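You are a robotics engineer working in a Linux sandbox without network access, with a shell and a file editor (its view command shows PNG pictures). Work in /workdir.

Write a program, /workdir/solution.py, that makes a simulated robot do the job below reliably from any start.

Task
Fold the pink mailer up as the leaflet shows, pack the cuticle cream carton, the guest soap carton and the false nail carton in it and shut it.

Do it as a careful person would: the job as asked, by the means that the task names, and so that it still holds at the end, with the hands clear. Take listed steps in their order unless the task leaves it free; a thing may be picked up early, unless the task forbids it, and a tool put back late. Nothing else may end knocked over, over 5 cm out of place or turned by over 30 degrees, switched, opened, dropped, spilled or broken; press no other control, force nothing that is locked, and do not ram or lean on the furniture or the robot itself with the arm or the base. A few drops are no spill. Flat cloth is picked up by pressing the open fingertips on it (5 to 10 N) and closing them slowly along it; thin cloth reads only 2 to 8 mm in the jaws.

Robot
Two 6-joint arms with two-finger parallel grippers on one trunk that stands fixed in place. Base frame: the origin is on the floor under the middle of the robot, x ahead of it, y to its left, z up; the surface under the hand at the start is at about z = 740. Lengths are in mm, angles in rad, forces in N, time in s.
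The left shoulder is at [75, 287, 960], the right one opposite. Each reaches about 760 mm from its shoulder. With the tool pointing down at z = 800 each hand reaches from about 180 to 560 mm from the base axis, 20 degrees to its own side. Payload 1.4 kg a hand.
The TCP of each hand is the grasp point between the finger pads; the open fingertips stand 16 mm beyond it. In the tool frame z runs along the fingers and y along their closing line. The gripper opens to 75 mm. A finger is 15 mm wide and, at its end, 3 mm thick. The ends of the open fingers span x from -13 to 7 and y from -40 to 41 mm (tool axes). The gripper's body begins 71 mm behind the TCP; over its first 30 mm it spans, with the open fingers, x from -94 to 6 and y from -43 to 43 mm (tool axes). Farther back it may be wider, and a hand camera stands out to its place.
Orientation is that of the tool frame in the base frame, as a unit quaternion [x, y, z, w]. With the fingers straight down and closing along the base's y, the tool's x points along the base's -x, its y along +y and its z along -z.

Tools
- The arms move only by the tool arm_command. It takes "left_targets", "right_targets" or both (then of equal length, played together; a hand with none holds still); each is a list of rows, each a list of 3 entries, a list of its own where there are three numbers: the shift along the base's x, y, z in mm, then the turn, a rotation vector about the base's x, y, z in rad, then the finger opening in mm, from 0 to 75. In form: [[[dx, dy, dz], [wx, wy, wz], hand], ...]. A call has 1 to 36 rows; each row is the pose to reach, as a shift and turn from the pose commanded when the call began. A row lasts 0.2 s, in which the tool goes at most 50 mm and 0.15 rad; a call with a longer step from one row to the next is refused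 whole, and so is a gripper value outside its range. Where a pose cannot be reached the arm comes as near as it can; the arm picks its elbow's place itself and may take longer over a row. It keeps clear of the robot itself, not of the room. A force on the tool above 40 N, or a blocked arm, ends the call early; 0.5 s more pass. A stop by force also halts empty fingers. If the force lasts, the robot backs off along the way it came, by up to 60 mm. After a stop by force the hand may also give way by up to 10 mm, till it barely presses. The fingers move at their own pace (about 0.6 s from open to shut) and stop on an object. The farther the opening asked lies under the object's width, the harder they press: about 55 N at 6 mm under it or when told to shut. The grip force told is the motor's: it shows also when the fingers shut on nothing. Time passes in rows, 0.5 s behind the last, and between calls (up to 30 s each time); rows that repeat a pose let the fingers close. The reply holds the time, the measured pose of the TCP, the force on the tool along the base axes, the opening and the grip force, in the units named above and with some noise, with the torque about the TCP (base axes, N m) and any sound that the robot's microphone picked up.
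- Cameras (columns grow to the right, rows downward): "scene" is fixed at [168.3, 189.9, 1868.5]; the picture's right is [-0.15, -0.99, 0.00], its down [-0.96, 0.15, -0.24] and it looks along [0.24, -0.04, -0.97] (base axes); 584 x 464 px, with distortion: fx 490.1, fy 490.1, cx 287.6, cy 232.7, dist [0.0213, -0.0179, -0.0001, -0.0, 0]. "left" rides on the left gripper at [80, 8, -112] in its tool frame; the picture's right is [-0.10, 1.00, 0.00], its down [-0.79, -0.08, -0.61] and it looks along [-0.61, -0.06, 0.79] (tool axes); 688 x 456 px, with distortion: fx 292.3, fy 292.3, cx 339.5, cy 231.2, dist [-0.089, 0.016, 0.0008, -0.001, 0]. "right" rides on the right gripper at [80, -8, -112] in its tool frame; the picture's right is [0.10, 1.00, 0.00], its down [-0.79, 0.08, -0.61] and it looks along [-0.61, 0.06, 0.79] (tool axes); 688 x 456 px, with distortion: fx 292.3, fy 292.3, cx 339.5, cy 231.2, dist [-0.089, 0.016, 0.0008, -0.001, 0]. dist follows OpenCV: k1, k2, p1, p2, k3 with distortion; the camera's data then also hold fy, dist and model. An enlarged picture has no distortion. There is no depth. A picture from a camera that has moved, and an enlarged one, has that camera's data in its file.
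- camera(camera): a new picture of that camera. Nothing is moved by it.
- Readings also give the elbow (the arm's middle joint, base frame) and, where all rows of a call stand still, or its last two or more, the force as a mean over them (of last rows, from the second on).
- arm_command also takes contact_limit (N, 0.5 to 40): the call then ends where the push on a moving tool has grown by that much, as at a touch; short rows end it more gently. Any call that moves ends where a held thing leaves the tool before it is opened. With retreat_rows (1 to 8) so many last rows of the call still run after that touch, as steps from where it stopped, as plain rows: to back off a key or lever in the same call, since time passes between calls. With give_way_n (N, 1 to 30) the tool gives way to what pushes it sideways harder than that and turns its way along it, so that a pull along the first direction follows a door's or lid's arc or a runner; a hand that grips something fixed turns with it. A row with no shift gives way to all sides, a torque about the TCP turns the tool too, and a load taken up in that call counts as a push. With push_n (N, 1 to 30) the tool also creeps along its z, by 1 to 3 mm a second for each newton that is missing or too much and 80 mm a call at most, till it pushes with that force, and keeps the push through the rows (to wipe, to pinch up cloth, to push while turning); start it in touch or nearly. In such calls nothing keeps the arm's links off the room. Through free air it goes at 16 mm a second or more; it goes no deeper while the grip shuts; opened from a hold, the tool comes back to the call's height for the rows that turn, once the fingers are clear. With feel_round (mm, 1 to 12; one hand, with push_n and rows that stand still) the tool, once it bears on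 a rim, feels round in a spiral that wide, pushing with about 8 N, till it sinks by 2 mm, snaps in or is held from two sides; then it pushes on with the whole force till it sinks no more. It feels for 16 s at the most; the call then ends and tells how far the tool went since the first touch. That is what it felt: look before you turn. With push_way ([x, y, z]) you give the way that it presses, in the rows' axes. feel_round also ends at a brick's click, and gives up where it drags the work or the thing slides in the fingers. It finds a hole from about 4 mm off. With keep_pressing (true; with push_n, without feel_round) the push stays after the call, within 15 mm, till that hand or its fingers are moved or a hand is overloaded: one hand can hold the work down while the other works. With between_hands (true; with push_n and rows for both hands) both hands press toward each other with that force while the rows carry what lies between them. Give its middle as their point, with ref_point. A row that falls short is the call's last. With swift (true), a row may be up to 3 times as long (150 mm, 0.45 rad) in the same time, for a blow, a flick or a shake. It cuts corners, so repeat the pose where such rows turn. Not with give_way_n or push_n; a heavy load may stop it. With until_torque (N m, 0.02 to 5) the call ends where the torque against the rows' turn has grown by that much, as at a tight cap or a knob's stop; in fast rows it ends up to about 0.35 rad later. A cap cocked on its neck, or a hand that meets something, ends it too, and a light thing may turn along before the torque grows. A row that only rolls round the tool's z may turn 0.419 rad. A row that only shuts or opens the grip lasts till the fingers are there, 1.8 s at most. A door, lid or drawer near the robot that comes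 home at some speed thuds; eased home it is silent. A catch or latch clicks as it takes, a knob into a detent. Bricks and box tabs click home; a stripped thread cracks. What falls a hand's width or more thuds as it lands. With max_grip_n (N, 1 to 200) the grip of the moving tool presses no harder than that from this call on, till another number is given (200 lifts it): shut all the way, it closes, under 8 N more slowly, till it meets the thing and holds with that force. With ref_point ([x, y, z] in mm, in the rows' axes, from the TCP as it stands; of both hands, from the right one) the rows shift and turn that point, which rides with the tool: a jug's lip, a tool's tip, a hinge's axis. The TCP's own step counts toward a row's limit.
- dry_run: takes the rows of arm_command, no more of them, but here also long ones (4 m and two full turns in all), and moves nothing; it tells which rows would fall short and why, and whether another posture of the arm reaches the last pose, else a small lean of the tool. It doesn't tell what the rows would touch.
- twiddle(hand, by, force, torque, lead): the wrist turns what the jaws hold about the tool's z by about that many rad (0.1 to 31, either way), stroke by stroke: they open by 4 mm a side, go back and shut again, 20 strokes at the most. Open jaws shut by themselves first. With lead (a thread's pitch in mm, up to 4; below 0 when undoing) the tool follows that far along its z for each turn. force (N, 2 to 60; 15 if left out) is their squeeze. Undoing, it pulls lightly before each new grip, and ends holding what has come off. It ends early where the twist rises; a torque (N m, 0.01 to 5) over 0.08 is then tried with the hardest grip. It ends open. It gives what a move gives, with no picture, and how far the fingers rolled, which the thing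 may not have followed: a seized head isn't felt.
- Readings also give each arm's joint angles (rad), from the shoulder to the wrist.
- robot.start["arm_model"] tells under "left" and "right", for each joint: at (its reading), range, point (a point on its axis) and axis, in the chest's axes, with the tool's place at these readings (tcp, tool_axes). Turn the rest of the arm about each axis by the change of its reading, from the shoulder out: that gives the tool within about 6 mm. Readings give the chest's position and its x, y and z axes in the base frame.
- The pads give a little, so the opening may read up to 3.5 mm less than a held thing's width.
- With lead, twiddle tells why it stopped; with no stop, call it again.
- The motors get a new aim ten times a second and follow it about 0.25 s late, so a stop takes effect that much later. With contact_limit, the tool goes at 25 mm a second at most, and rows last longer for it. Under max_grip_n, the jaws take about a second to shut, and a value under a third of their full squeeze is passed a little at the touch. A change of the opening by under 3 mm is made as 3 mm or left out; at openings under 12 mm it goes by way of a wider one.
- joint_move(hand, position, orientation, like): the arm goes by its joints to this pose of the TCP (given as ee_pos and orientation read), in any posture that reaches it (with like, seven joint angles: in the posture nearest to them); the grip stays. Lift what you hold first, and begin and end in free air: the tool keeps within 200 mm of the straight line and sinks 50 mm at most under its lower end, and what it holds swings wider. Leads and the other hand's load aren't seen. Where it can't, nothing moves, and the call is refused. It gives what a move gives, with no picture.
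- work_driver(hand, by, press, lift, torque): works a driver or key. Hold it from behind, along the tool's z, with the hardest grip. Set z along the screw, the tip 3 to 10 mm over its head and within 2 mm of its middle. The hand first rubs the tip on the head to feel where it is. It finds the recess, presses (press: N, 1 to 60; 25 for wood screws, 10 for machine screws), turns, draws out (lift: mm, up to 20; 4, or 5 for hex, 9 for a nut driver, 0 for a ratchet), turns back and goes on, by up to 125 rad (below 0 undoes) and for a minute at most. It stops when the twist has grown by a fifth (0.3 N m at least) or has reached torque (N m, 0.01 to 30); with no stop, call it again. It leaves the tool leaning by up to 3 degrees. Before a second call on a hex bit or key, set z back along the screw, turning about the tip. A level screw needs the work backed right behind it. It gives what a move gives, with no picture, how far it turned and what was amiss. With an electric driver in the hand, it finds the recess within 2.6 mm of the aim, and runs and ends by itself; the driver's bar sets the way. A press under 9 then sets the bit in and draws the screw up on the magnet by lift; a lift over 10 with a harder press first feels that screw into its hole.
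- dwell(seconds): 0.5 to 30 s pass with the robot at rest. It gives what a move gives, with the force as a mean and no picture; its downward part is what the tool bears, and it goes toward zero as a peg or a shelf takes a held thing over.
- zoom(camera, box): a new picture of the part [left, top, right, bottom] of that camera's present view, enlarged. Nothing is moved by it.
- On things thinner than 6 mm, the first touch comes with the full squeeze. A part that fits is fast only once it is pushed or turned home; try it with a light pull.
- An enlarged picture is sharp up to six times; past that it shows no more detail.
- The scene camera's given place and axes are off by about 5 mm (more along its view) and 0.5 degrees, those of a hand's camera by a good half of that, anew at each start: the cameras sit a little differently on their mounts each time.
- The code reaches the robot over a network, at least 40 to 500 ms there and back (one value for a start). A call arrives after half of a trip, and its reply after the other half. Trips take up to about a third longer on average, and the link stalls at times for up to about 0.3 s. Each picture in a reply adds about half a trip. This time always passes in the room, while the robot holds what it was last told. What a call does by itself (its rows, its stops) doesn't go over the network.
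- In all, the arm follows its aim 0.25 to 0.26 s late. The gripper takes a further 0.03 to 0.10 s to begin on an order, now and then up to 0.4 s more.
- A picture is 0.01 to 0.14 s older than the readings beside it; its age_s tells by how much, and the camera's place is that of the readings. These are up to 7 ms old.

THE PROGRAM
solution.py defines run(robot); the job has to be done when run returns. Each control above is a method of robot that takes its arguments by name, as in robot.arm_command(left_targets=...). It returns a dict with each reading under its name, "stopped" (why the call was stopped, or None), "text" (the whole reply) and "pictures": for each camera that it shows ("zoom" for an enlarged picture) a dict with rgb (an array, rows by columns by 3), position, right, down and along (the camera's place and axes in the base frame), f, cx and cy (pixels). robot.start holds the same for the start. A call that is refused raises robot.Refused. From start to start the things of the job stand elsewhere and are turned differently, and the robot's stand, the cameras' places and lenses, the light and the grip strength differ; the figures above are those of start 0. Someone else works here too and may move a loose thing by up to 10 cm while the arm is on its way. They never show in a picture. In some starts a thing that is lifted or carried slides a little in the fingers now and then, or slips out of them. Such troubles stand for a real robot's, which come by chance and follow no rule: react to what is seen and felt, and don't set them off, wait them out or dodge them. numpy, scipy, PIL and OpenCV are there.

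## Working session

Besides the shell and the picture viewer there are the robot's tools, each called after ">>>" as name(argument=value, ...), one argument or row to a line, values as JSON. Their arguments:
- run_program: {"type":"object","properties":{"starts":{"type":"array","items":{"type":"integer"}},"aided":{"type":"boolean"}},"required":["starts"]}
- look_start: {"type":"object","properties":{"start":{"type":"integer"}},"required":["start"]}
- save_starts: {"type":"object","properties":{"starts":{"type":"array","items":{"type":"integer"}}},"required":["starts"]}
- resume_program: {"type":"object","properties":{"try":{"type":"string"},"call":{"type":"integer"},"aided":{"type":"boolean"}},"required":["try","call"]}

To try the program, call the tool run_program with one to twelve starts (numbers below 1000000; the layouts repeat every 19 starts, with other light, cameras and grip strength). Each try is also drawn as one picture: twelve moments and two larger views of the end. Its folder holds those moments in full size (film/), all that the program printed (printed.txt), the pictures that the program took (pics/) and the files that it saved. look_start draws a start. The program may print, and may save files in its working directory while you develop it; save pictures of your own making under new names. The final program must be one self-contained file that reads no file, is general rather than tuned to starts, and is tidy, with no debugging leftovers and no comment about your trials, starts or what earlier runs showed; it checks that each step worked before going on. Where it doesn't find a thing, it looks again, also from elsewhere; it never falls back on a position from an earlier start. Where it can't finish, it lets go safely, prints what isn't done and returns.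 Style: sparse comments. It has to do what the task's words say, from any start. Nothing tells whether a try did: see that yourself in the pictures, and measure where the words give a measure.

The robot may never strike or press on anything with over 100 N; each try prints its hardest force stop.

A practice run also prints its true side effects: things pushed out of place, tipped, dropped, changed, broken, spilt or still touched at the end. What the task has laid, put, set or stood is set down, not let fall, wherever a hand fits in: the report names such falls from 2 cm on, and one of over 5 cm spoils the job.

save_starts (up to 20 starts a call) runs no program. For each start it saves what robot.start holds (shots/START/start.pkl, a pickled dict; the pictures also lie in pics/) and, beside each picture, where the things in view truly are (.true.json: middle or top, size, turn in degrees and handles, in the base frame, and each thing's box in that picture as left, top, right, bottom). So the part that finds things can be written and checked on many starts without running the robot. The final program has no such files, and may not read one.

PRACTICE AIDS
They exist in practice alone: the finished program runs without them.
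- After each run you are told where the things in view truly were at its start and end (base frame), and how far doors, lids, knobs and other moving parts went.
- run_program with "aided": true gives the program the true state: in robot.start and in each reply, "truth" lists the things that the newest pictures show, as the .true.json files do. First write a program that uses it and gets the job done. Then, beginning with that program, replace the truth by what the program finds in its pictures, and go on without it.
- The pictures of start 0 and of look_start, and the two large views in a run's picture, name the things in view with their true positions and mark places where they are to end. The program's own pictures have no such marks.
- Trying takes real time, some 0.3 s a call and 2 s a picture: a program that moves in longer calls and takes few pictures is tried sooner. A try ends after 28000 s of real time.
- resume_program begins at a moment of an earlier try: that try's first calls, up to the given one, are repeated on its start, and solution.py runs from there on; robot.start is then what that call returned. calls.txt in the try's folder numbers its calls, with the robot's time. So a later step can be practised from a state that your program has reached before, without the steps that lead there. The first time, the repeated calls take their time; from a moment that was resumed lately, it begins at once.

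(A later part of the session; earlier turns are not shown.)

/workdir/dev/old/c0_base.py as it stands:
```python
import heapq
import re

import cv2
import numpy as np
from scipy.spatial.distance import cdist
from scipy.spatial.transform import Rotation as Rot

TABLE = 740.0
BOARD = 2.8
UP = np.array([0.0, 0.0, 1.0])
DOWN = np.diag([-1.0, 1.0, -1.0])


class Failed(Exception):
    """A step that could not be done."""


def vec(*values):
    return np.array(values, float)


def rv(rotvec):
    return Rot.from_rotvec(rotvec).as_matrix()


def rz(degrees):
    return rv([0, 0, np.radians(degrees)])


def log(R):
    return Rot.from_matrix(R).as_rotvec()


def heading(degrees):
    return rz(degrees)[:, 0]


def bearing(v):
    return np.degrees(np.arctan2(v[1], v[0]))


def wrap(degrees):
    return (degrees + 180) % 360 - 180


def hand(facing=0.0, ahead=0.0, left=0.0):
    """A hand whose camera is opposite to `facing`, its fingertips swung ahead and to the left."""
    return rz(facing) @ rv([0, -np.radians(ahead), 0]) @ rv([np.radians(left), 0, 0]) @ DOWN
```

```bash
cd /workdir; cat dev/c0_base.py dev/c1_arm.py
```

```text
"""Folds the pink mailer, packs the three cartons in it and shuts it."""
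import heapq
import re
from functools import partial
from itertools import product

import cv2
import numpy as np
from scipy.spatial.distance import cdist
from scipy.spatial.transform import Rotation as Rot

TABLE = 740.0
BOARD = 2.8
X, Y, UP = np.eye(3)
DOWN = np.diag([-1.0, 1.0, -1.0])
SIDE = {1: 'L', -1: 'R'}


class Failed(Exception):
    """A step that could not be done."""


class Blocked(Failed):
    """A move that the robot cut short."""


def vec(*values):
    return np.array(values, float)


def norm(v):
    return np.linalg.norm(v, axis=-1)


def unit(v):
    return v / (norm(v)[..., None] + 1e-9)


def turn(axis, degrees):
    return Rot.from_rotvec(axis * np.radians(degrees)).as_matrix()


def rv(rotvec):
    return Rot.from_rotvec(rotvec).as_matrix()


def log(R):
    return Rot.from_matrix(R).as_rotvec()


def rz(degrees):
    c, s = np.cos(np.radians(degrees)), np.sin(np.radians(degrees))
    return np.array([[c, -s, 0], [s, c, 0], [0, 0, 1]])


def heading(degrees):
    return rz(degrees)[:, 0]


def bearing(v):
    return np.degrees(np.arctan2(v[1], v[0]))


def wrap(degrees):
    return (degrees + 180) % 360 - 180


def ramp(value, start, end):
    return float(np.clip((value - start) / (end - start), 0, 1))


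def aimed(facing=0.0, ahead=0.0, left=0.0):
    """A hand whose camera is opposite to `facing`, its fingertips swung ahead and to the left."""
    return rz(facing) @ turn(Y, -ahead) @ turn(X, left) @ DOWN


class Chain:
    """An arm's kinematics in closed form: a swivel, three pitch joints, a wrist swing and a roll."""

    def __init__(self, model, chest):
        joints = [0, 1, 3, 4, 5, 6]
        at, limits, point, axis = (np.array(model[k], float)[joints] for k in ('at', 'range', 'point', 'axis'))
        point, tcp = point + chest, np.add(model['tcp'], chest)
        R = Rot.from_matrix(np.transpose(model['tool_axes'])).as_matrix()
        self.foot = point[0] * (1, 1, 0)
        swivel = bearing(axis[1]) - 90
        radial = heading(swivel)
        wrist = point[5] + axis[5] * ((point[4] - point[5]) @ axis[5])
        self.tool = (tcp - wrist) @ R
        wrist_angles = Rot.from_matrix(rz(-swivel) @ R @ DOWN).as_euler('YXZ')
        plane = [(p - self.foot) @ radial - 1j * p[2] for p in (*point[1:4], wrist)]
        self.shoulder, self.links = plane[0], np.diff(plane)
        self.links[2] *= np.exp(-1j * wrist_angles[0])
        self.bend = np.angle(self.links[1] / self.links[0])
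        self.zero = vec(np.radians(swivel), 0, 0, *wrist_angles)
        sign = np.sign([axis[0, 2], 1, 1, 1, axis[4] @ radial, -axis[5] @ R[:, 2]])
        self.limits = np.sort(self.zero[:, None] + sign[:, None] * (limits - at[:, None]), axis=1)
        self.limits[2] = 0.3 - self.bend, 2.98 - at[2]

    def fk(self, q):
        """Tool position and rotation, and a point on and the direction of each joint axis."""
        pitch = np.cumsum(q[1:4])
        plane = self.shoulder + np.cumsum([0, *(self.links * np.exp(1j * pitch))])
        swivel = rz(np.degrees(q[0]))
        points = self.foot + np.outer(plane.real, swivel[:, 0]) - np.outer(plane.imag, UP)
        R = swivel @ Rot.from_euler('YXZ', [pitch[2], q[4], q[5]]).as_matrix() @ DOWN
        swing = swivel[:, 0] * np.cos(pitch[2]) - UP * np.sin(pitch[2])
        axes = np.array([UP, *[swivel[:, 1]] * 3, swing, -R[:, 2]])
        return points[3] + R @ self.tool, R, np.array([self.foot, *points, points[3]]), axes

    def ik(self, p, R):
        wrist = p - R @ self.tool - self.foot
        swivel = bearing(wrist)
        pitch, swing, roll = Rot.from_matrix(rz(-swivel) @ R @ DOWN).as_euler('YXZ')
        span = np.hypot(*wrist[:2]) - 1j * wrist[2] - self.shoulder - self.links[2] * np.exp(1j * pitch)
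        a, b = abs(self.links[:2])
        elbow = np.arccos(np.clip((abs(span) ** 2 - a * a - b * b) / (2 * a * b), -1, 1)) - self.bend
        upper = np.angle(span / (self.links[0] + self.links[1] * np.exp(1j * elbow)))
        return vec(np.radians(swivel), upper, elbow, pitch - upper - elbow, swing, roll)

    def slack(self, q):
        return np.minimum(q - self.limits[:, 0], self.limits[:, 1] - q)


class Pose:
    """Where a fingertip is to be: finger 0 is the middle, +1 and -1 the pads on either side."""

    def __init__(self, tip, R, grip=0.0, finger=0, force=(0, 0, 0), squeeze=0.0):
        self.tip, self.R, self.grip, self.finger = np.array(tip, float), R, grip, finger
        self.force, self.squeeze = np.array(force, float), squeeze

    @property
    def offset(self):
        return vec(0, self.finger * self.grip / 2, 18)

    @property
    def tcp(self):
        return self.tip - self.R @ self.offset

    def resting(self):
        """Raised so that the fingertip's lowest corner is at the height given for the tip."""
        sides = [self.finger * 3, 0] if self.finger else [-3 - self.grip / 2, 3 + self.grip / 2]
        return self.but(-UP * min(self.R[2] @ (x, y, 0) for x in (-4, 6) for y in sides))

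    def but(self, shift=(0, 0, 0), **changes):
        return Pose(**{**vars(self), 'tip': self.tip + shift, **changes})

    def toward(self, other, share):
        def mix(a, b):
            return a + (b - a) * share
        return Pose(mix(self.tip, other.tip), rv(log(other.R @ self.R.T) * share) @ self.R,
                    mix(self.grip, other.grip), mix(self.finger, other.finger), mix(self.force, other.force),
                    other.squeeze)


class Arm:
    """One arm with the errors of its readings: joint zeros, sag, the base's place and the camera's."""

    GIVE = 1e-3 / vec(330, 330, 330, 17, 11.5, 11.5)
    FLEX = 1e-3 / 1100
    FRICTION = np.radians([0.12, 0.15, 0.15, 0.33, 0.33, 0.4])
    PLAY = np.radians(0.08)
    SPREAD = np.r_[np.radians([1, 1, 1, 2.5, 1.5, 2.5]), [1e-5] * 2, np.radians([0.8] * 3), [8] * 3,
                   np.radians([0.4] * 3), [2.5] * 3]

    def __init__(self, name, start):
        self.name = name
        self.chain = Chain(start['arm_model'][name], vec(*start['chest position']).round(-1))
        self.error = np.zeros(len(self.SPREAD))
        self.lead = np.zeros(6)
        self.read(start)
        self.let_rest()
        self.goal = self.now(Pose(UP, DOWN, self.opening))
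        self.trail = []

    def read(self, reply):
        self.p = vec(*reply[self.name + '_ee_pos'])
        self.R = Rot.from_quat(reply[self.name + '_orientation']).as_matrix()
        self.opening = reply[self.name + '_opening']
        self.felt = vec(*reply[self.name + '_contact_force'])
        self.q = self.chain.ik(self.p, self.R)

    def let_rest(self):
        """With nothing touched, the reading tells what the motors were last told."""
        self.told = self.chain.fk(self.q + self.lead)[:2]

    def levers(self, q):
        p, _, points, _ = self.chain.fk(q)
        return (p - points[1:3]) @ heading(np.degrees(q[0])) - 300

    def true(self, q):
        q = q + self.error[:6] + self.PLAY * -self.lead / self.FRICTION
        q[1:3] += self.error[6:8] * self.levers(q)
        p, R = self.chain.fk(q)[:2]
        base, pivot = rv(self.error[8:11]), self.chain.foot + UP * 900
        return base @ (p - pivot) + pivot + self.error[11:14], base @ R

    def twists(self, eye, eye_axes):
        """How each error turns and shifts the hand's camera."""
        _, _, points, axes = self.chain.fk(self.q)
        turn = np.r_[axes, axes[1:3] * self.levers(self.q)[:, None], np.eye(3), np.zeros((3, 3)),
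                     eye_axes.T, np.zeros((3, 3))]
        about = np.r_[points, points[1:3], [self.chain.foot + UP * 900] * 6, [eye] * 6]
        shift = np.cross(about, turn)
        shift[11:14], shift[17:20] = np.eye(3), eye_axes.T
        return np.c_[turn, shift]

    def eye(self, p, R):
        """The true place of the camera that is read at p, R."""
        tcp, tool = self.true(self.q - self.FLEX * self.torque(self.q, self.goal))
        fix = tool @ self.R.T
        return tcp + fix @ (p - self.p + R @ self.error[17:20]), fix @ R @ rv(self.error[14:17])

    def now(self, like=None):
        """The true present pose, told by the same fingertip as the goal."""
        like = like or self.goal
        p, R = self.true(self.q - self.FLEX * self.torque(self.q, like))
        return like.but(tip=p + R @ like.offset, R=R, force=(0, 0, 0))

    def torque(self, q, pose):
        p, R, points, axes = self.chain.fk(q)
        return np.cross(axes, p + R @ pose.offset - points) @ pose.force

    def joints(self, pose):
        p, R = pose.tcp, pose.R
        for _ in range(3):
            q = self.chain.ik(p, R)
            true_p, true_R = self.true(q)
            p, R = p + pose.tcp - true_p, pose.R @ true_R.T @ R
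        return self.chain.ik(p, R)

    def reaches(self, *poses, slack=0.03):
        return all(self.chain.slack(self.joints(pose)).min() > slack for pose in poses)

    def leaned(self, pose):
        """The pose with the fingers swung outward as far as it takes to reach it."""
        axis = np.cross(heading(bearing(pose.tip - self.chain.foot)), UP)
        for lean in range(0, 65, 3):
            tried = pose.but(R=turn(axis, lean) @ pose.R)
            if self.chain.slack(self.joints(tried))[:4].min() > 0.05:
                return tried
        return pose

    def rows(self, poses):
        """Rows that lead the soft joints through the poses, ahead by their friction and the force."""
        out = []
        (p0, R0), before = self.told, self.joints(self.goal)
        for pose in poses:
            q = self.joints(pose)
            self.lead = np.clip(self.lead + 3 * (q - before), -self.FRICTION, self.FRICTION)
            before = q
            p, R = self.told = self.chain.fk(q + self.lead + (self.GIVE + self.FLEX) * self.torque(q, pose))[:2]
            out.append([(p - p0).tolist(), log(R @ R0.T).tolist(), float(np.clip(pose.grip - pose.squeeze, 0, 75))])
        self.goal = poses[-1]
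        return out


class Arms:
    """Both arms, moved in true coordinates."""

    def __init__(self, robot):
        self.robot = robot
        self.left, self.right = self.both = Arm('left', robot.start), Arm('right', robot.start)
        self.clicks = 0

    def call(self, control, **arguments):
        try:
            reply = getattr(self.robot, control)(**arguments)
        except self.robot.Refused as refusal:
            raise Failed(f'the robot refused: {refusal}') from None
        if 'left_ee_pos' in reply:
            for arm in self.both:
                arm.read(reply)
        self.clicks += len(re.findall(r'heard.*click', reply['text']))
        return reply

    def move(self, paths, speed=35.0, **options):
        """Plays {arm: poses}, speed in mm a row."""
        steps = {}
        for arm, path in paths.items():
            steps[arm] = []
            for at, pose in zip([arm.goal, *path], path):
                n = int(np.ceil(max(norm(pose.tcp - at.tcp) / speed, norm(pose.force - at.force) / 3, 0.5,
                                    norm(log(pose.R @ at.R.T)) / min(0.11, 0.015 * speed))))
                steps[arm] += [at.toward(pose, (i + 1) / n) for i in range(n)]
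            if not arm.reaches(*steps[arm], slack=0):
                raise Failed(f'the {arm.name} hand cannot reach {path[-1].tip.round()}')
        count = max(map(len, steps.values()))
        first = 0
        while first < count:
            rows = range(first, min(count, first + 36))
            parts = {arm: [poses[min(i, len(poses) - 1)] for i in rows] for arm, poses in steps.items()}
            reply = self.call('arm_command', **{arm.name + '_targets': arm.rows(part) for arm, part in parts.items()},
                              **options)
            stop = reply['stopped'] or ('out of reach' if 'out of reach' in reply['text'] else '')
            row = re.search(r'row (\d+)', stop)
            played = int(row[1]) if row else len(rows)
            for arm, part in parts.items():
                arm.trail += part[:played]
            first += played
            if stop:
                self.take_up(steps)
                if 'left the tool' not in stop:
                    raise Blocked(stop)
                first = min(first, count - 1)

    def take_up(self, moving):
        """After a stop both arms rest where they are, so a hand that was pressing has to be told again."""
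        for arm in self.both:
            arm.told = arm.p, arm.R
            if arm in moving:
                arm.goal = arm.now()
        for arm in self.both:
            if arm.goal.force.any():
                self.move({arm: [arm.goal]})

    def swing(self, ways):
        """Takes the hands along {arm: stations} by turning each joint evenly."""
        paths = {arm: [] for arm in ways}
        for arm, way in ways.items():
            for start, end in zip([arm.goal, *way], way):
                a, b = arm.joints(start), arm.joints(end)
                for share in np.linspace(0, 1, int(abs(b - a).max() / 0.09) + 2)[1:]:
                    (p, R), pose = arm.true(a + share * (b - a)), start.toward(end, share)
                    paths[arm].append(pose.but(tip=p + R @ pose.offset, R=R))
                paths[arm].append(end)
            paths[arm].append(way[-1])
        self.move(paths, 45)
        for arm in ways:
            arm.trail = [arm.goal]
```

```bash
cd /workdir; cat dev/c2_blank.py dev/c3_world.py
```

```text
def panels():
    """Name, parent, hinge and outline of each panel as it lies flat, and which of its sides are cut edges.

    The mailer's x runs from the floor's middle toward the lid, its y to the left.
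    """
    def mirrored(half):
        return half + [(x, -y) for x, y in half[::-1]]

    out = [('floor', None, (0, 0), (0, 0), mirrored([(-51.5, 88.3), (51.5, 88.3)]), ()),
           ('front', 'floor', (-51.5, 0), (0, 1), mirrored([(-113.6, 85), (-51.5, 85)]), (3,)),
           ('back', 'floor', (51.5, 0), (0, -1), mirrored([(51.5, 85), (114.7, 85)]), ()),
           ('lid', 'back', (114.7, 0), (0, -1), mirrored([(114.7, 77), (214.2, 77)]), ()),
           ('flap', 'lid', (214.2, 0), (0, -1),
            mirrored([(214.2, 71.8), (250, 71.8), (257, 70), (263, 66), (268, 59), (270.5, 50)]), range(11))]
    ear = [(54.5, 85), (53.5, 127.5), (57.5, 131), (96, 131), (110.4, 105.7), (112, 85)]
    wing = [(117.5, 77), (119.5, 86), (123.5, 95), (132, 107.5), (144, 119), (159.5, 130), (187.5, 130), (207.5, 77)]
    for s, side in SIDE.items():
        for name, parent, hinge, outline, cut in (
                ('fear', 'front', 85, [(-x, y) for x, y in ear], range(5)),
                ('bear', 'back', 85, ear, range(5)),
                ('wing', 'lid', 77, wing, range(7)),
                ('outer', 'floor', 88.3, [(-52.5, 88.3), (-52.5, 151.4), (52.5, 151.4), (52.5, 88.3)], (0, 2)),
                ('top', 'outer' + side, 151.4, [(-48.6, 151.4), (-48.6, 158), (48.6, 158), (48.6, 151.4)], (0, 2)),
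                ('inner', 'top' + side, 158, [(-48.5, 158), (-45.3, 218.4), (45.3, 218.4), (48.5, 158)], range(3))):
            out.append((name + side, parent, (0, s * hinge), (s, 0), [(x, s * y) for x, y in outline], cut))
    return out


class Blank:
    """The mailer as stiff panels on hinges, with points along its cut edges and creases."""

    SPACING = 6.0

    def __init__(self):
        names, parents, pivots, axes, outlines, cuts = zip(*panels())
        self.index = {name: i for i, name in enumerate(names)}
        self.parent = [self.index.get(name) for name in parents]
        self.pivot, self.axis = (np.pad(np.array(v, float), ((0, 0), (0, 1))) for v in (pivots, axes))
        self.chain = np.zeros((len(names), len(names)), bool)
        corners, normals, points = [], [], []
        for i, (name, outline, cut) in enumerate(zip(names, outlines, cuts)):
            if i:
                self.chain[i] = self.chain[self.parent[i]]
                self.chain[i, i] = True
            poly = np.pad(np.array(outline, float), ((0, 0), (0, 1)))
            step = np.roll(poly, -1, 0) - poly
            normal = unit(np.cross(step, UP))
            normal *= np.sign(((poly - poly.mean(0)) * normal).sum(1))[:, None]
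            corners.append(np.pad(poly, ((0, 12 - len(poly)), (0, 0)), 'edge'))
            normals.append(np.pad(normal, ((0, 12 - len(poly)), (0, 0)), 'edge'))
            for k in range(len(poly)):
                crease = i and not np.cross(self.axis[i], poly[[k, (k + 1) % len(poly)]] - self.pivot[i]).any()
                n = max(1, round(norm(step[k]) / self.SPACING))
                for p in poly[k] + np.outer((np.arange(n) + 0.5) / n, step[k]):
                    notch = name == 'front' and abs(p[1]) < 15 or name.startswith('inner') and abs(p[0]) < 12
                    if crease or k in cut and not notch:
                        points.append((i, self.parent[i] if crease else i, *p, *normal[k]))
        self.corners, self.normals = np.array(corners), np.array(normals)
        self.offsets = (self.corners * self.normals).sum(2)
        points = np.array(points)
        self.owner, self.mate = points[:, :2].T.astype(int)
        self.points, self.outward = points[:, 2:5], points[:, 5:]

    def frames(self, angles):
        """Rotation and shift of each panel from flat coordinates to the mailer's axes."""
        turns = Rot.from_rotvec(self.axis * np.radians(angles)[:, None]).as_matrix()
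        R, t = turns.copy(), np.tile(UP * BOARD / 2, (len(turns), 1))
        for i, j in enumerate(self.parent[1:], 1):
            R[i] = R[j] @ turns[i]
            t[i] = t[j] + (R[j] - R[i]) @ self.pivot[i]
        return R, t

    def beside(self, flat):
        """How far points, given in each panel's flat coordinates, lie outside its outline."""
        return (self.normals @ flat.transpose(0, 2, 1) - self.offsets[..., None]).max(1)

    def crossings(self, R, t, eye, points):
        """For each panel and point, how far beyond the point the sight line passes through the panel."""
        flat, sight = (points - t[:, None]) @ R, unit(points - eye) @ R
        beyond = -flat[..., 2] / np.where(abs(sight[..., 2]) < 1e-6, 1e-6, sight[..., 2])
        return np.where(self.beside(flat + beyond[..., None] * sight) < 0.5, beyond, 0)


BLANK = Blank()


def white_of(picture):
    """The colour of the pale surroundings, which tells the camera's cast."""
    rgb = np.float32(picture['rgb']).reshape(-1, 3)
    rgb = rgb[rgb.sum(1) >= np.percentile(rgb.sum(1), 60)]
    red = (rgb[:, 0] - rgb[:, 1]) / rgb.sum(1)
    return np.median(rgb[red <= np.percentile(red, 70)], axis=0)


class View:
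    """A picture freed of its lens and colour cast; R holds its right, down and along as columns."""

    HUES = {'pink': (-11, 24), 'orange': (27, 12), 'green': (165, 25), 'purple': (276, 18)}

    def __init__(self, picture, white):
        self.p = vec(*picture['position'])
        self.R = Rot.from_matrix(np.transpose([picture[k] for k in ('right', 'down', 'along')])).as_matrix()
        self.f, self.c = vec(picture['f'], picture.get('fy', picture['f'])), vec(picture['cx'], picture['cy'])
        lens = np.r_[np.c_[np.diag(self.f), self.c], [UP]]
        rgb = cv2.undistort(np.float32(picture['rgb']), lens, vec(*picture.get('dist', np.zeros(5)))) / white
        self.size = np.array(rgb.shape[1::-1])
        self.light, self.red = rgb.mean(2), rgb[..., 0] - rgb[..., 1]
        hue, saturation, value = cv2.split(cv2.cvtColor(cv2.GaussianBlur(rgb, (3, 3), 0), cv2.COLOR_RGB2HSV))
        coloured = (saturation > 0.15) & (saturation * value > 0.06)
        self.colours = {name: coloured & (abs(wrap(hue - middle)) < width)
                        for name, (middle, width) in self.HUES.items()}
        self.robot = cv2.morphologyEx(np.uint8((value < 0.33) & ~coloured), cv2.MORPH_OPEN, np.ones((5, 5)))
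        xx = xy = yy = 0
        for image in (np.log(self.light + 0.08), 1.5 * self.red / (self.light + 0.1)):
            image = cv2.GaussianBlur(image, (0, 0), 1)
            dx, dy = cv2.Sobel(image, -1, 1, 0) / 8, cv2.Sobel(image, -1, 0, 1) / 8
            xx, xy, yy = xx + dx * dx, xy + dx * dy, yy + dy * dy
        xx, xy, yy = (cv2.GaussianBlur(v, (0, 0), 1.2) for v in (xx, xy, yy))
        self.grain = np.dstack([xx - yy, 2 * xy]) / (xx + yy + 0.001)[..., None]

    def project(self, points):
        q = (points - self.p) @ self.R
        return np.clip(q[..., :2] / np.maximum(q[..., 2:], 5) * self.f + self.c, -8000, 8000)

    def lift(self, uv, z):
        """The point at a height that is seen at a pixel."""
        ray = self.R @ np.r_[(uv - self.c) / self.f, 1]
        return self.p + ray * (z - self.p[2]) / ray[2]

    def inside(self, uv, border=3):
        return ((uv > border) & (uv < self.size - 1 - border)).all(-1)

    def hide(self, centres, radii):
        """Marks where these balls of the robot may be in the way, and weighs each pixel for the mailer."""
        depth = (centres - self.p) @ self.R[:, 2]
        for uv, z, r in zip(self.project(centres), depth, radii):
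            if z > r:
                cv2.circle(self.robot, tuple(map(int, uv)), int(self.f[0] * (r + 3) / z), 1, -1)
        cartons = np.uint8(self.colours['orange'] | self.colours['green'] | self.colours['purple'])
        cartons = cv2.morphologyEx(cartons, cv2.MORPH_OPEN, np.ones((5, 5)))
        self.hidden = cv2.dilate(self.robot | cartons, np.ones((5, 5))) & ~self.colours['pink']
        self.evidence = np.float32(2.0 * self.colours['pink'] - 1 + self.hidden)[::2, ::2].copy()

    @staticmethod
    def sample(image, uv):
        uv = np.float32(uv)
        return cv2.remap(image, uv[..., 0], uv[..., 1], cv2.INTER_LINEAR, borderMode=cv2.BORDER_REPLICATE)

    def rim(self, R, t):
        """The mailer's visible edge points, their outward directions in the picture, and which border on no pink."""
        own, mate = BLANK.owner, BLANK.mate
        points = np.einsum('nij,nj->ni', R[own], BLANK.points) + t[own]
        outward, onward = (np.einsum('nij,nj->ni', R[i], BLANK.outward) for i in (own, mate))
        normal, sight = R[own, :, 2], unit(self.p - points)
        along = np.cross(normal, outward)
        aside = unit(np.cross(sight, along))
        aside *= np.sign((aside * outward).sum(1))[:, None]
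        facing, cut = (sight * normal).sum(1), own == mate
        beyond = BLANK.crossings(R, t, self.p, points)
        beyond[own, range(len(own))] = beyond[mate, range(len(own))] = 0
        seen = np.where(cut, abs(facing) > 0.12, (aside * onward).sum(1) < -0.02) & (beyond.min(0) > -1.5)
        plain = (beyond.max(0) < 4) | cut & ((sight * outward).sum(1) > 0.3)
        points = points + BOARD / 2 * np.where(cut[:, None], normal * np.sign(facing)[:, None], aside)
        uv = self.project(points)
        step = self.project(points + along) - uv
        across = unit(step[:, ::-1] * (1, -1))
        across *= np.sign(((self.project(points + aside) - uv) * across).sum(1))[:, None]
        seen &= self.inside(uv) & (sight @ self.R[:, 2] < -0.5)
        seen &= self.sample(self.hidden, (uv + 2 * across)[None])[0] == 0
        return own[seen], points[seen], uv[seen], across[seen], norm(step[seen]) * BLANK.SPACING, plain[seen]

    def agreement(self, R, t):
        """How well the mailer so posed explains the pink area and the edges in the picture."""
        shape = np.zeros_like(self.evidence)
        for poly in np.int32(self.project(BLANK.corners @ R.transpose(0, 2, 1) + t[:, None]) * 4):
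            cv2.fillConvexPoly(shape, poly, 1, shift=3)
        score = 4 * float((shape * self.evidence).sum())
        _, _, uv, across, length, _ = self.rim(R, t)
        if len(uv):
            (a, b), (u, v) = self.sample(self.grain, uv[None])[0].T, across.T
            score += 5 * length @ (a * (u * u - v * v) + b * 2 * u * v - 0.35)
        return score / 150

    def edges(self, uv, across, span):
        """How far outward the nearest step from pink to not pink lies; nan where there is none."""
        s = np.arange(-span - 2, span + 2.01, 0.5)
        line = uv[:, None] + across[:, None] * s[:, None]
        side = across[:, None, ::-1] * (1, -1)
        red = sum(self.sample(self.red, line + d * side) for d in (-1.5, 0, 1.5)) / 3
        light, hidden = self.sample(self.light, line), self.sample(self.hidden, line)
        fall = red[:, 2:-6] + red[:, 1:-7] - red[:, 6:-2] - red[:, 7:-1]
        inner, outer = red[:, :-8] / (light[:, :-8] + 0.03), red[:, 8:] / (light[:, 8:] + 0.03)
        peak = (fall >= np.roll(fall, 1, 1)) & (fall > np.roll(fall, -1, 1))
        peak &= (inner > 0.18) & (fall > 0.5 * red[:, :-8]) & (outer < 0.8 * inner)
        peak &= (hidden[:, 8:] == 0) & (light[:, :-8] > 0.2) & self.inside(line[:, 4:-4], 2)
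        peak[:, [0, -1]] = False
        s = s[4:-4]
        j = np.where(peak, abs(s), np.inf).argmin(1).clip(1, len(s) - 2)
        n = np.arange(len(j))
        a, b, c = fall[n, j - 1], fall[n, j], fall[n, j + 1]
        return np.where(peak[n, j], s[j] + 0.25 * (a - c) / np.minimum(a - 2 * b + c, -1e-6), np.nan)


class World:
    """What is known of the mailer and of the cameras' errors, as one Gaussian estimate."""

    SLOTS = {'place': slice(0, 3), 'angles': slice(3, 20), 'scene': slice(20, 26),
             'left': slice(26, 46), 'right': slice(46, 66)}

    def __init__(self, robot):
        self.arms = Arms(robot)
        self.whites = {camera: white_of(picture) for camera, picture in robot.start['pictures'].items()}
        self.overview = View(robot.start['pictures']['scene'], self.whites['scene'])
        self.x = np.zeros(66)
        self.place, self.angles = self.x[self.SLOTS['place']], self.x[self.SLOTS['angles']]
        for arm in self.arms.both:
            arm.error = self.x[self.SLOTS[arm.name]]
        self.forget()

    def forget(self):
        self.x[:] = 0
        self.C = np.diag(np.r_[np.zeros(20), np.radians([0.5] * 3), [6] * 3, Arm.SPREAD, Arm.SPREAD] ** 2)
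        self.seen = self.x[:20].copy()
        self.jitter = np.r_[np.radians([0.12] * 3), [0.5] * 3]

    def freeze(self):
        """Ends the calibration; what it has missed counts as noise from here on."""
        self.C[20:], self.C[:, 20:] = 0, 0
        self.jitter = self.jitter * 2

    def __getitem__(self, name):
        return self.angles[BLANK.index[name]]

    def spread(self, name):
        return np.sqrt(np.diag(self.C)[3 + BLANK.index[name]])

    def point(self, p):
        """From the mailer's axes, z above the table, to the base frame."""
        return vec(*self.place[:2], TABLE) + rz(self.place[2]) @ p

    def local(self, p):
        return (p - vec(*self.place[:2], TABLE)) @ rz(self.place[2])

    def frames(self, state=None):
        state = self.x[:20] if state is None else state
        R, t = BLANK.frames(state[3:])
        return rz(state[2]) @ R, t @ rz(state[2]).T + (state[0], state[1], TABLE)

    def on(self, panel, x, y, z=0.0, **angles):
        """A point of a panel, given as it lies flat, in the mailer's axes with some hinges at other angles."""
        R, t = BLANK.frames([angles.get(name, self[name]) for name in BLANK.index])
        return R[BLANK.index[panel]] @ (x, y, z) + t[BLANK.index[panel]]

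    def expect(self, spread, **angles):
        for name, angle in angles.items():
            self.angles[BLANK.index[name]] = angle
        self.doubt(**dict.fromkeys(angles, spread))

    def doubt(self, mm=0.0, **angles):
        """Forgets what a push may have changed."""
        self.C[range(3), range(3)] += vec(mm, mm, mm / 2) ** 2
        for name, spread in angles.items():
            i = 3 + BLANK.index[name]
            self.C[i, i] += spread ** 2

    def fix(self, **angles):
        """Sets hinges that can no longer move."""
        for name, angle in angles.items():
            i = 3 + BLANK.index[name]
            self.x[i] = self.seen[i] = angle
            self.C[i], self.C[:, i] = 0, 0

    def view(self, camera, centre=None, radius=0):
        """A new picture; of the scene camera, an enlarged one round a point if that is given."""
        if centre is None:
            picture = self.arms.call('camera', camera=camera)['pictures'][camera]
        else:
            whole = self.overview
            half = np.minimum(whole.f[0] * radius / norm(centre - whole.p) * vec(1.26, 1), whole.size / 2)
            middle = np.clip(whole.project(centre), half, whole.size - half)
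            box = [int(v) for v in (*middle - half, *middle + half)]
            picture = self.arms.call('zoom', camera=camera, box=box)['pictures']['zoom']
        view = View(picture, self.whites[camera])
        view.camera, view.told = camera, (view.p, view.R)
        self.aim(view)
        view.hide(*self.obstructions(camera))
        return view

    def obstructions(self, camera):
        """Balls for the arms that a camera does not ride on."""
        balls = []
        for arm in self.arms.both:
            if arm.name != camera:
                joints = arm.chain.fk(arm.q)[2]
                balls += [spheres(arm, arm.q, arm.opening), (np.linspace(joints[1], joints[2], 8), np.full(8, 55))]
        return map(np.concatenate, zip(*balls))

    def aim(self, view, jitter=np.zeros(6)):
        """Puts the view's camera where it truly is; gives the twists of the errors behind that."""
        twists = np.zeros((len(self.x) + 6, 6))
        slot = self.SLOTS[view.camera]
        if view.camera == 'scene':
            p, R = view.told[0] + self.x[slot][3:], rv(self.x[slot][:3]) @ view.told[1]
            about = vec(*self.place[:2], TABLE)
            twists[slot] = np.block([[np.eye(3), np.cross(p, np.eye(3))], [np.zeros((3, 3)), np.eye(3)]])
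        else:
            arm = getattr(self.arms, view.camera)
            p, R = arm.eye(*view.told)
            twists[slot], about = arm.twists(p, R), arm.p
        twists[-6:] = np.block([[np.eye(3), np.cross(about, np.eye(3))], [np.zeros((3, 3)), np.eye(3)]])
        view.p, view.R = about + rv(jitter[:3]) @ (p - about) + jitter[3:], rv(jitter[:3]) @ R
        return twists

    def search(self, views):
        """Tries out the values of whatever is in doubt and keeps those that explain the pictures best."""
        state, prior = self.x[:20], self.x[:20].copy()
        spread = np.sqrt(np.diag(self.C)[:20]) + 1e-3
        steps = np.diag(np.r_[3, 3, 1.5, [4] * 17])
        loose = [i for i in range(20) if spread[i] > 0.7 * steps[i, i]]

        def scan(step, counts):
            tried = [s for s in state + np.outer(counts, step) if (abs(s[3:] - 35) < 100).all()] or [state]
            scores = vec(*(sum(view.agreement(*self.frames(s)) for view in views)
                           - 1.5 * np.log1p(((s - prior) / spread) ** 2).sum() for s in tried))
            state[:] = tried[scores.argmax()]
            odds = np.exp(scores - scores.max())
            return np.sqrt(odds @ (tried - state) ** 2 / odds.sum())

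        def sweep(i, reach):
            n = int(np.ceil(min(reach * spread[i], 140) / steps[i, i]))
            return scan(steps[i], range(-n, n + 1))[i]

        change = np.r_[0, 0, 0, (self.seen - prior)[3:]]
        if abs(change).max() > 8:
            scan(change, np.linspace(0, 1, int(abs(change).max() / 6) + 2))
        for i in loose:
            sweep(i, 3)
        pairs = [steps[BLANK.parent[i - 3] + 3] - steps[i] for i in loose if i > 3 and BLANK.parent[i - 3] + 3 in loose]
        for step in pairs:
            scan(step, range(-3, 4))
        for i in loose:
            left = np.hypot(sweep(i, 2), 0.8 * steps[i, i])
            scan(steps[i] / 3, (-1, 0, 1))
            if left < spread[i]:
                self.C[i], self.C[:, i] = 0, 0
                self.C[i, i] = left ** 2

    def slopes(self, view, twists, R, t, own, points, across):
        """How far each edge point moves across its edge in the picture for each unknown."""
        uv = view.project(points)
        pull = np.stack([((view.project(points + step) - uv) * across).sum(1) for step in np.eye(3)], 1)
        wrench = np.c_[np.cross(points, pull), pull]
        J = -wrench @ twists.T
        axes = np.radians(np.r_[[UP], np.einsum('nij,nj->ni', R, BLANK.axis)])
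        pivots = np.r_[t[:1], np.einsum('nij,nj->ni', R, BLANK.pivot) + t]
        J[:, :2] = pull[:, :2]
        J[:, 2:20] = wrench @ np.c_[axes, np.cross(pivots, axes)].T
        J[:, 3:20] *= BLANK.chain[own]
        return J

    def fit(self, views):
        """Moves the estimate onto the edges seen; gives the share of the predicted edges that were found."""
        n, count = len(self.x), len(views)
        prior = np.r_[self.x, np.zeros(6 * count)]
        C0 = np.diag(np.r_[np.zeros(n), np.tile(self.jitter, count) ** 2])
        C0[:n, :n] = self.C
        x = prior
        for shrink in (1, 0.7, 0.45, 0.3, 0.2, 0.1, 0, 0):
            R, t = self.frames()
            parts = []
            for k, view in enumerate(views):
                slot = slice(n + 6 * k, n + 6 * k + 6)
                twists = self.aim(view, x[slot])
                *rim, plain = view.rim(R, t)
                own, points, uv, across, _ = (v[plain] for v in rim)
                if len(own):
                    J = np.pad(self.slopes(view, twists, R, t, own, points, across), ((0, 0), (0, 6 * count - 6)))
                    J[:, n:] = np.roll(J[:, n:], 6 * k, 1)
                    reach = np.clip(3 * shrink * np.sqrt((J @ C0 * J).sum(1)), 3, 40)
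                    parts.append((J, reach, view.edges(uv, across, reach.max())))
            if not parts:
                return 0.0
            J, reach, miss = map(np.concatenate, zip(*parts))
            found = abs(miss) < reach
            J, left, scale = J[found], miss[found], reach[found] / 5
            target = left + J @ (x - prior)
            for _ in range(4):
                weight = 1 / (1 + (left / scale) ** 2) / (1.5 * scale) ** 2
                C = np.linalg.solve(np.eye(len(x)) + C0 @ (J.T * weight) @ J, C0)
                x = prior + C @ (J.T @ (weight * target))
                left = target - J @ (x - prior)
            self.x[:] = x[:n]
        self.C = (C + C.T)[:n, :n] / 2
        return (abs(left) < 1.3).sum() / (len(found) + 10)

    def observe(self, views, search=True):
        """Takes the pictures in, unless the mailer in them is too unlike the estimate."""
        x, C = self.x.copy(), self.C.copy()
        if search:
            self.search(views)
        if self.fit(views) > 0.45:
            self.seen = self.x[:20].copy()
            return True
        self.x[:], self.C = x, C
        for view in views:
            self.aim(view)
        return False

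    def find(self):
        """Looks for the mailer, folded as far as it is, anywhere on the table."""
        view, cell = self.view('scene'), 4.0
        x, y = np.meshgrid(np.arange(-200, 1100, cell), np.arange(-700, 1000, cell))
        uv = view.project(np.stack([x, y, np.full_like(x, TABLE)], -1))
        evidence = view.sample(view.evidence, uv / 2) * np.float32(view.inside(uv))
        centre, best = self.place[:2] if self.place.any() else vec(380, 200), []
        for yaw in range(-180, 180, 4):
            R, t = self.frames(np.r_[centre, yaw, self.angles])
            rays = BLANK.corners @ R.transpose(0, 2, 1) + t[:, None] - view.p
            shadow = (view.p + rays * (TABLE - view.p[2]) / rays[..., 2:])[..., :2] - centre
            shape = np.zeros((161, 161), np.float32)
            for poly in np.int32(shadow / cell + 80.5):
                cv2.fillConvexPoly(shape, poly, 1)
            _, score, _, (i, j) = cv2.minMaxLoc(cv2.matchTemplate(evidence, shape, cv2.TM_CCORR))
            best.append((score, score / shape.sum(), x[j + 80, i + 80], y[j + 80, i + 80], yaw))
        _, share, *place = max(best)
        if share < 0.3:
            return False
        self.place[:] = place
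        self.C[:3], self.C[:, :3] = 0, 0
        self.doubt(8)
        return self.observe([self.view('scene', self.point(vec(50, 0, 30)), 300)])
```

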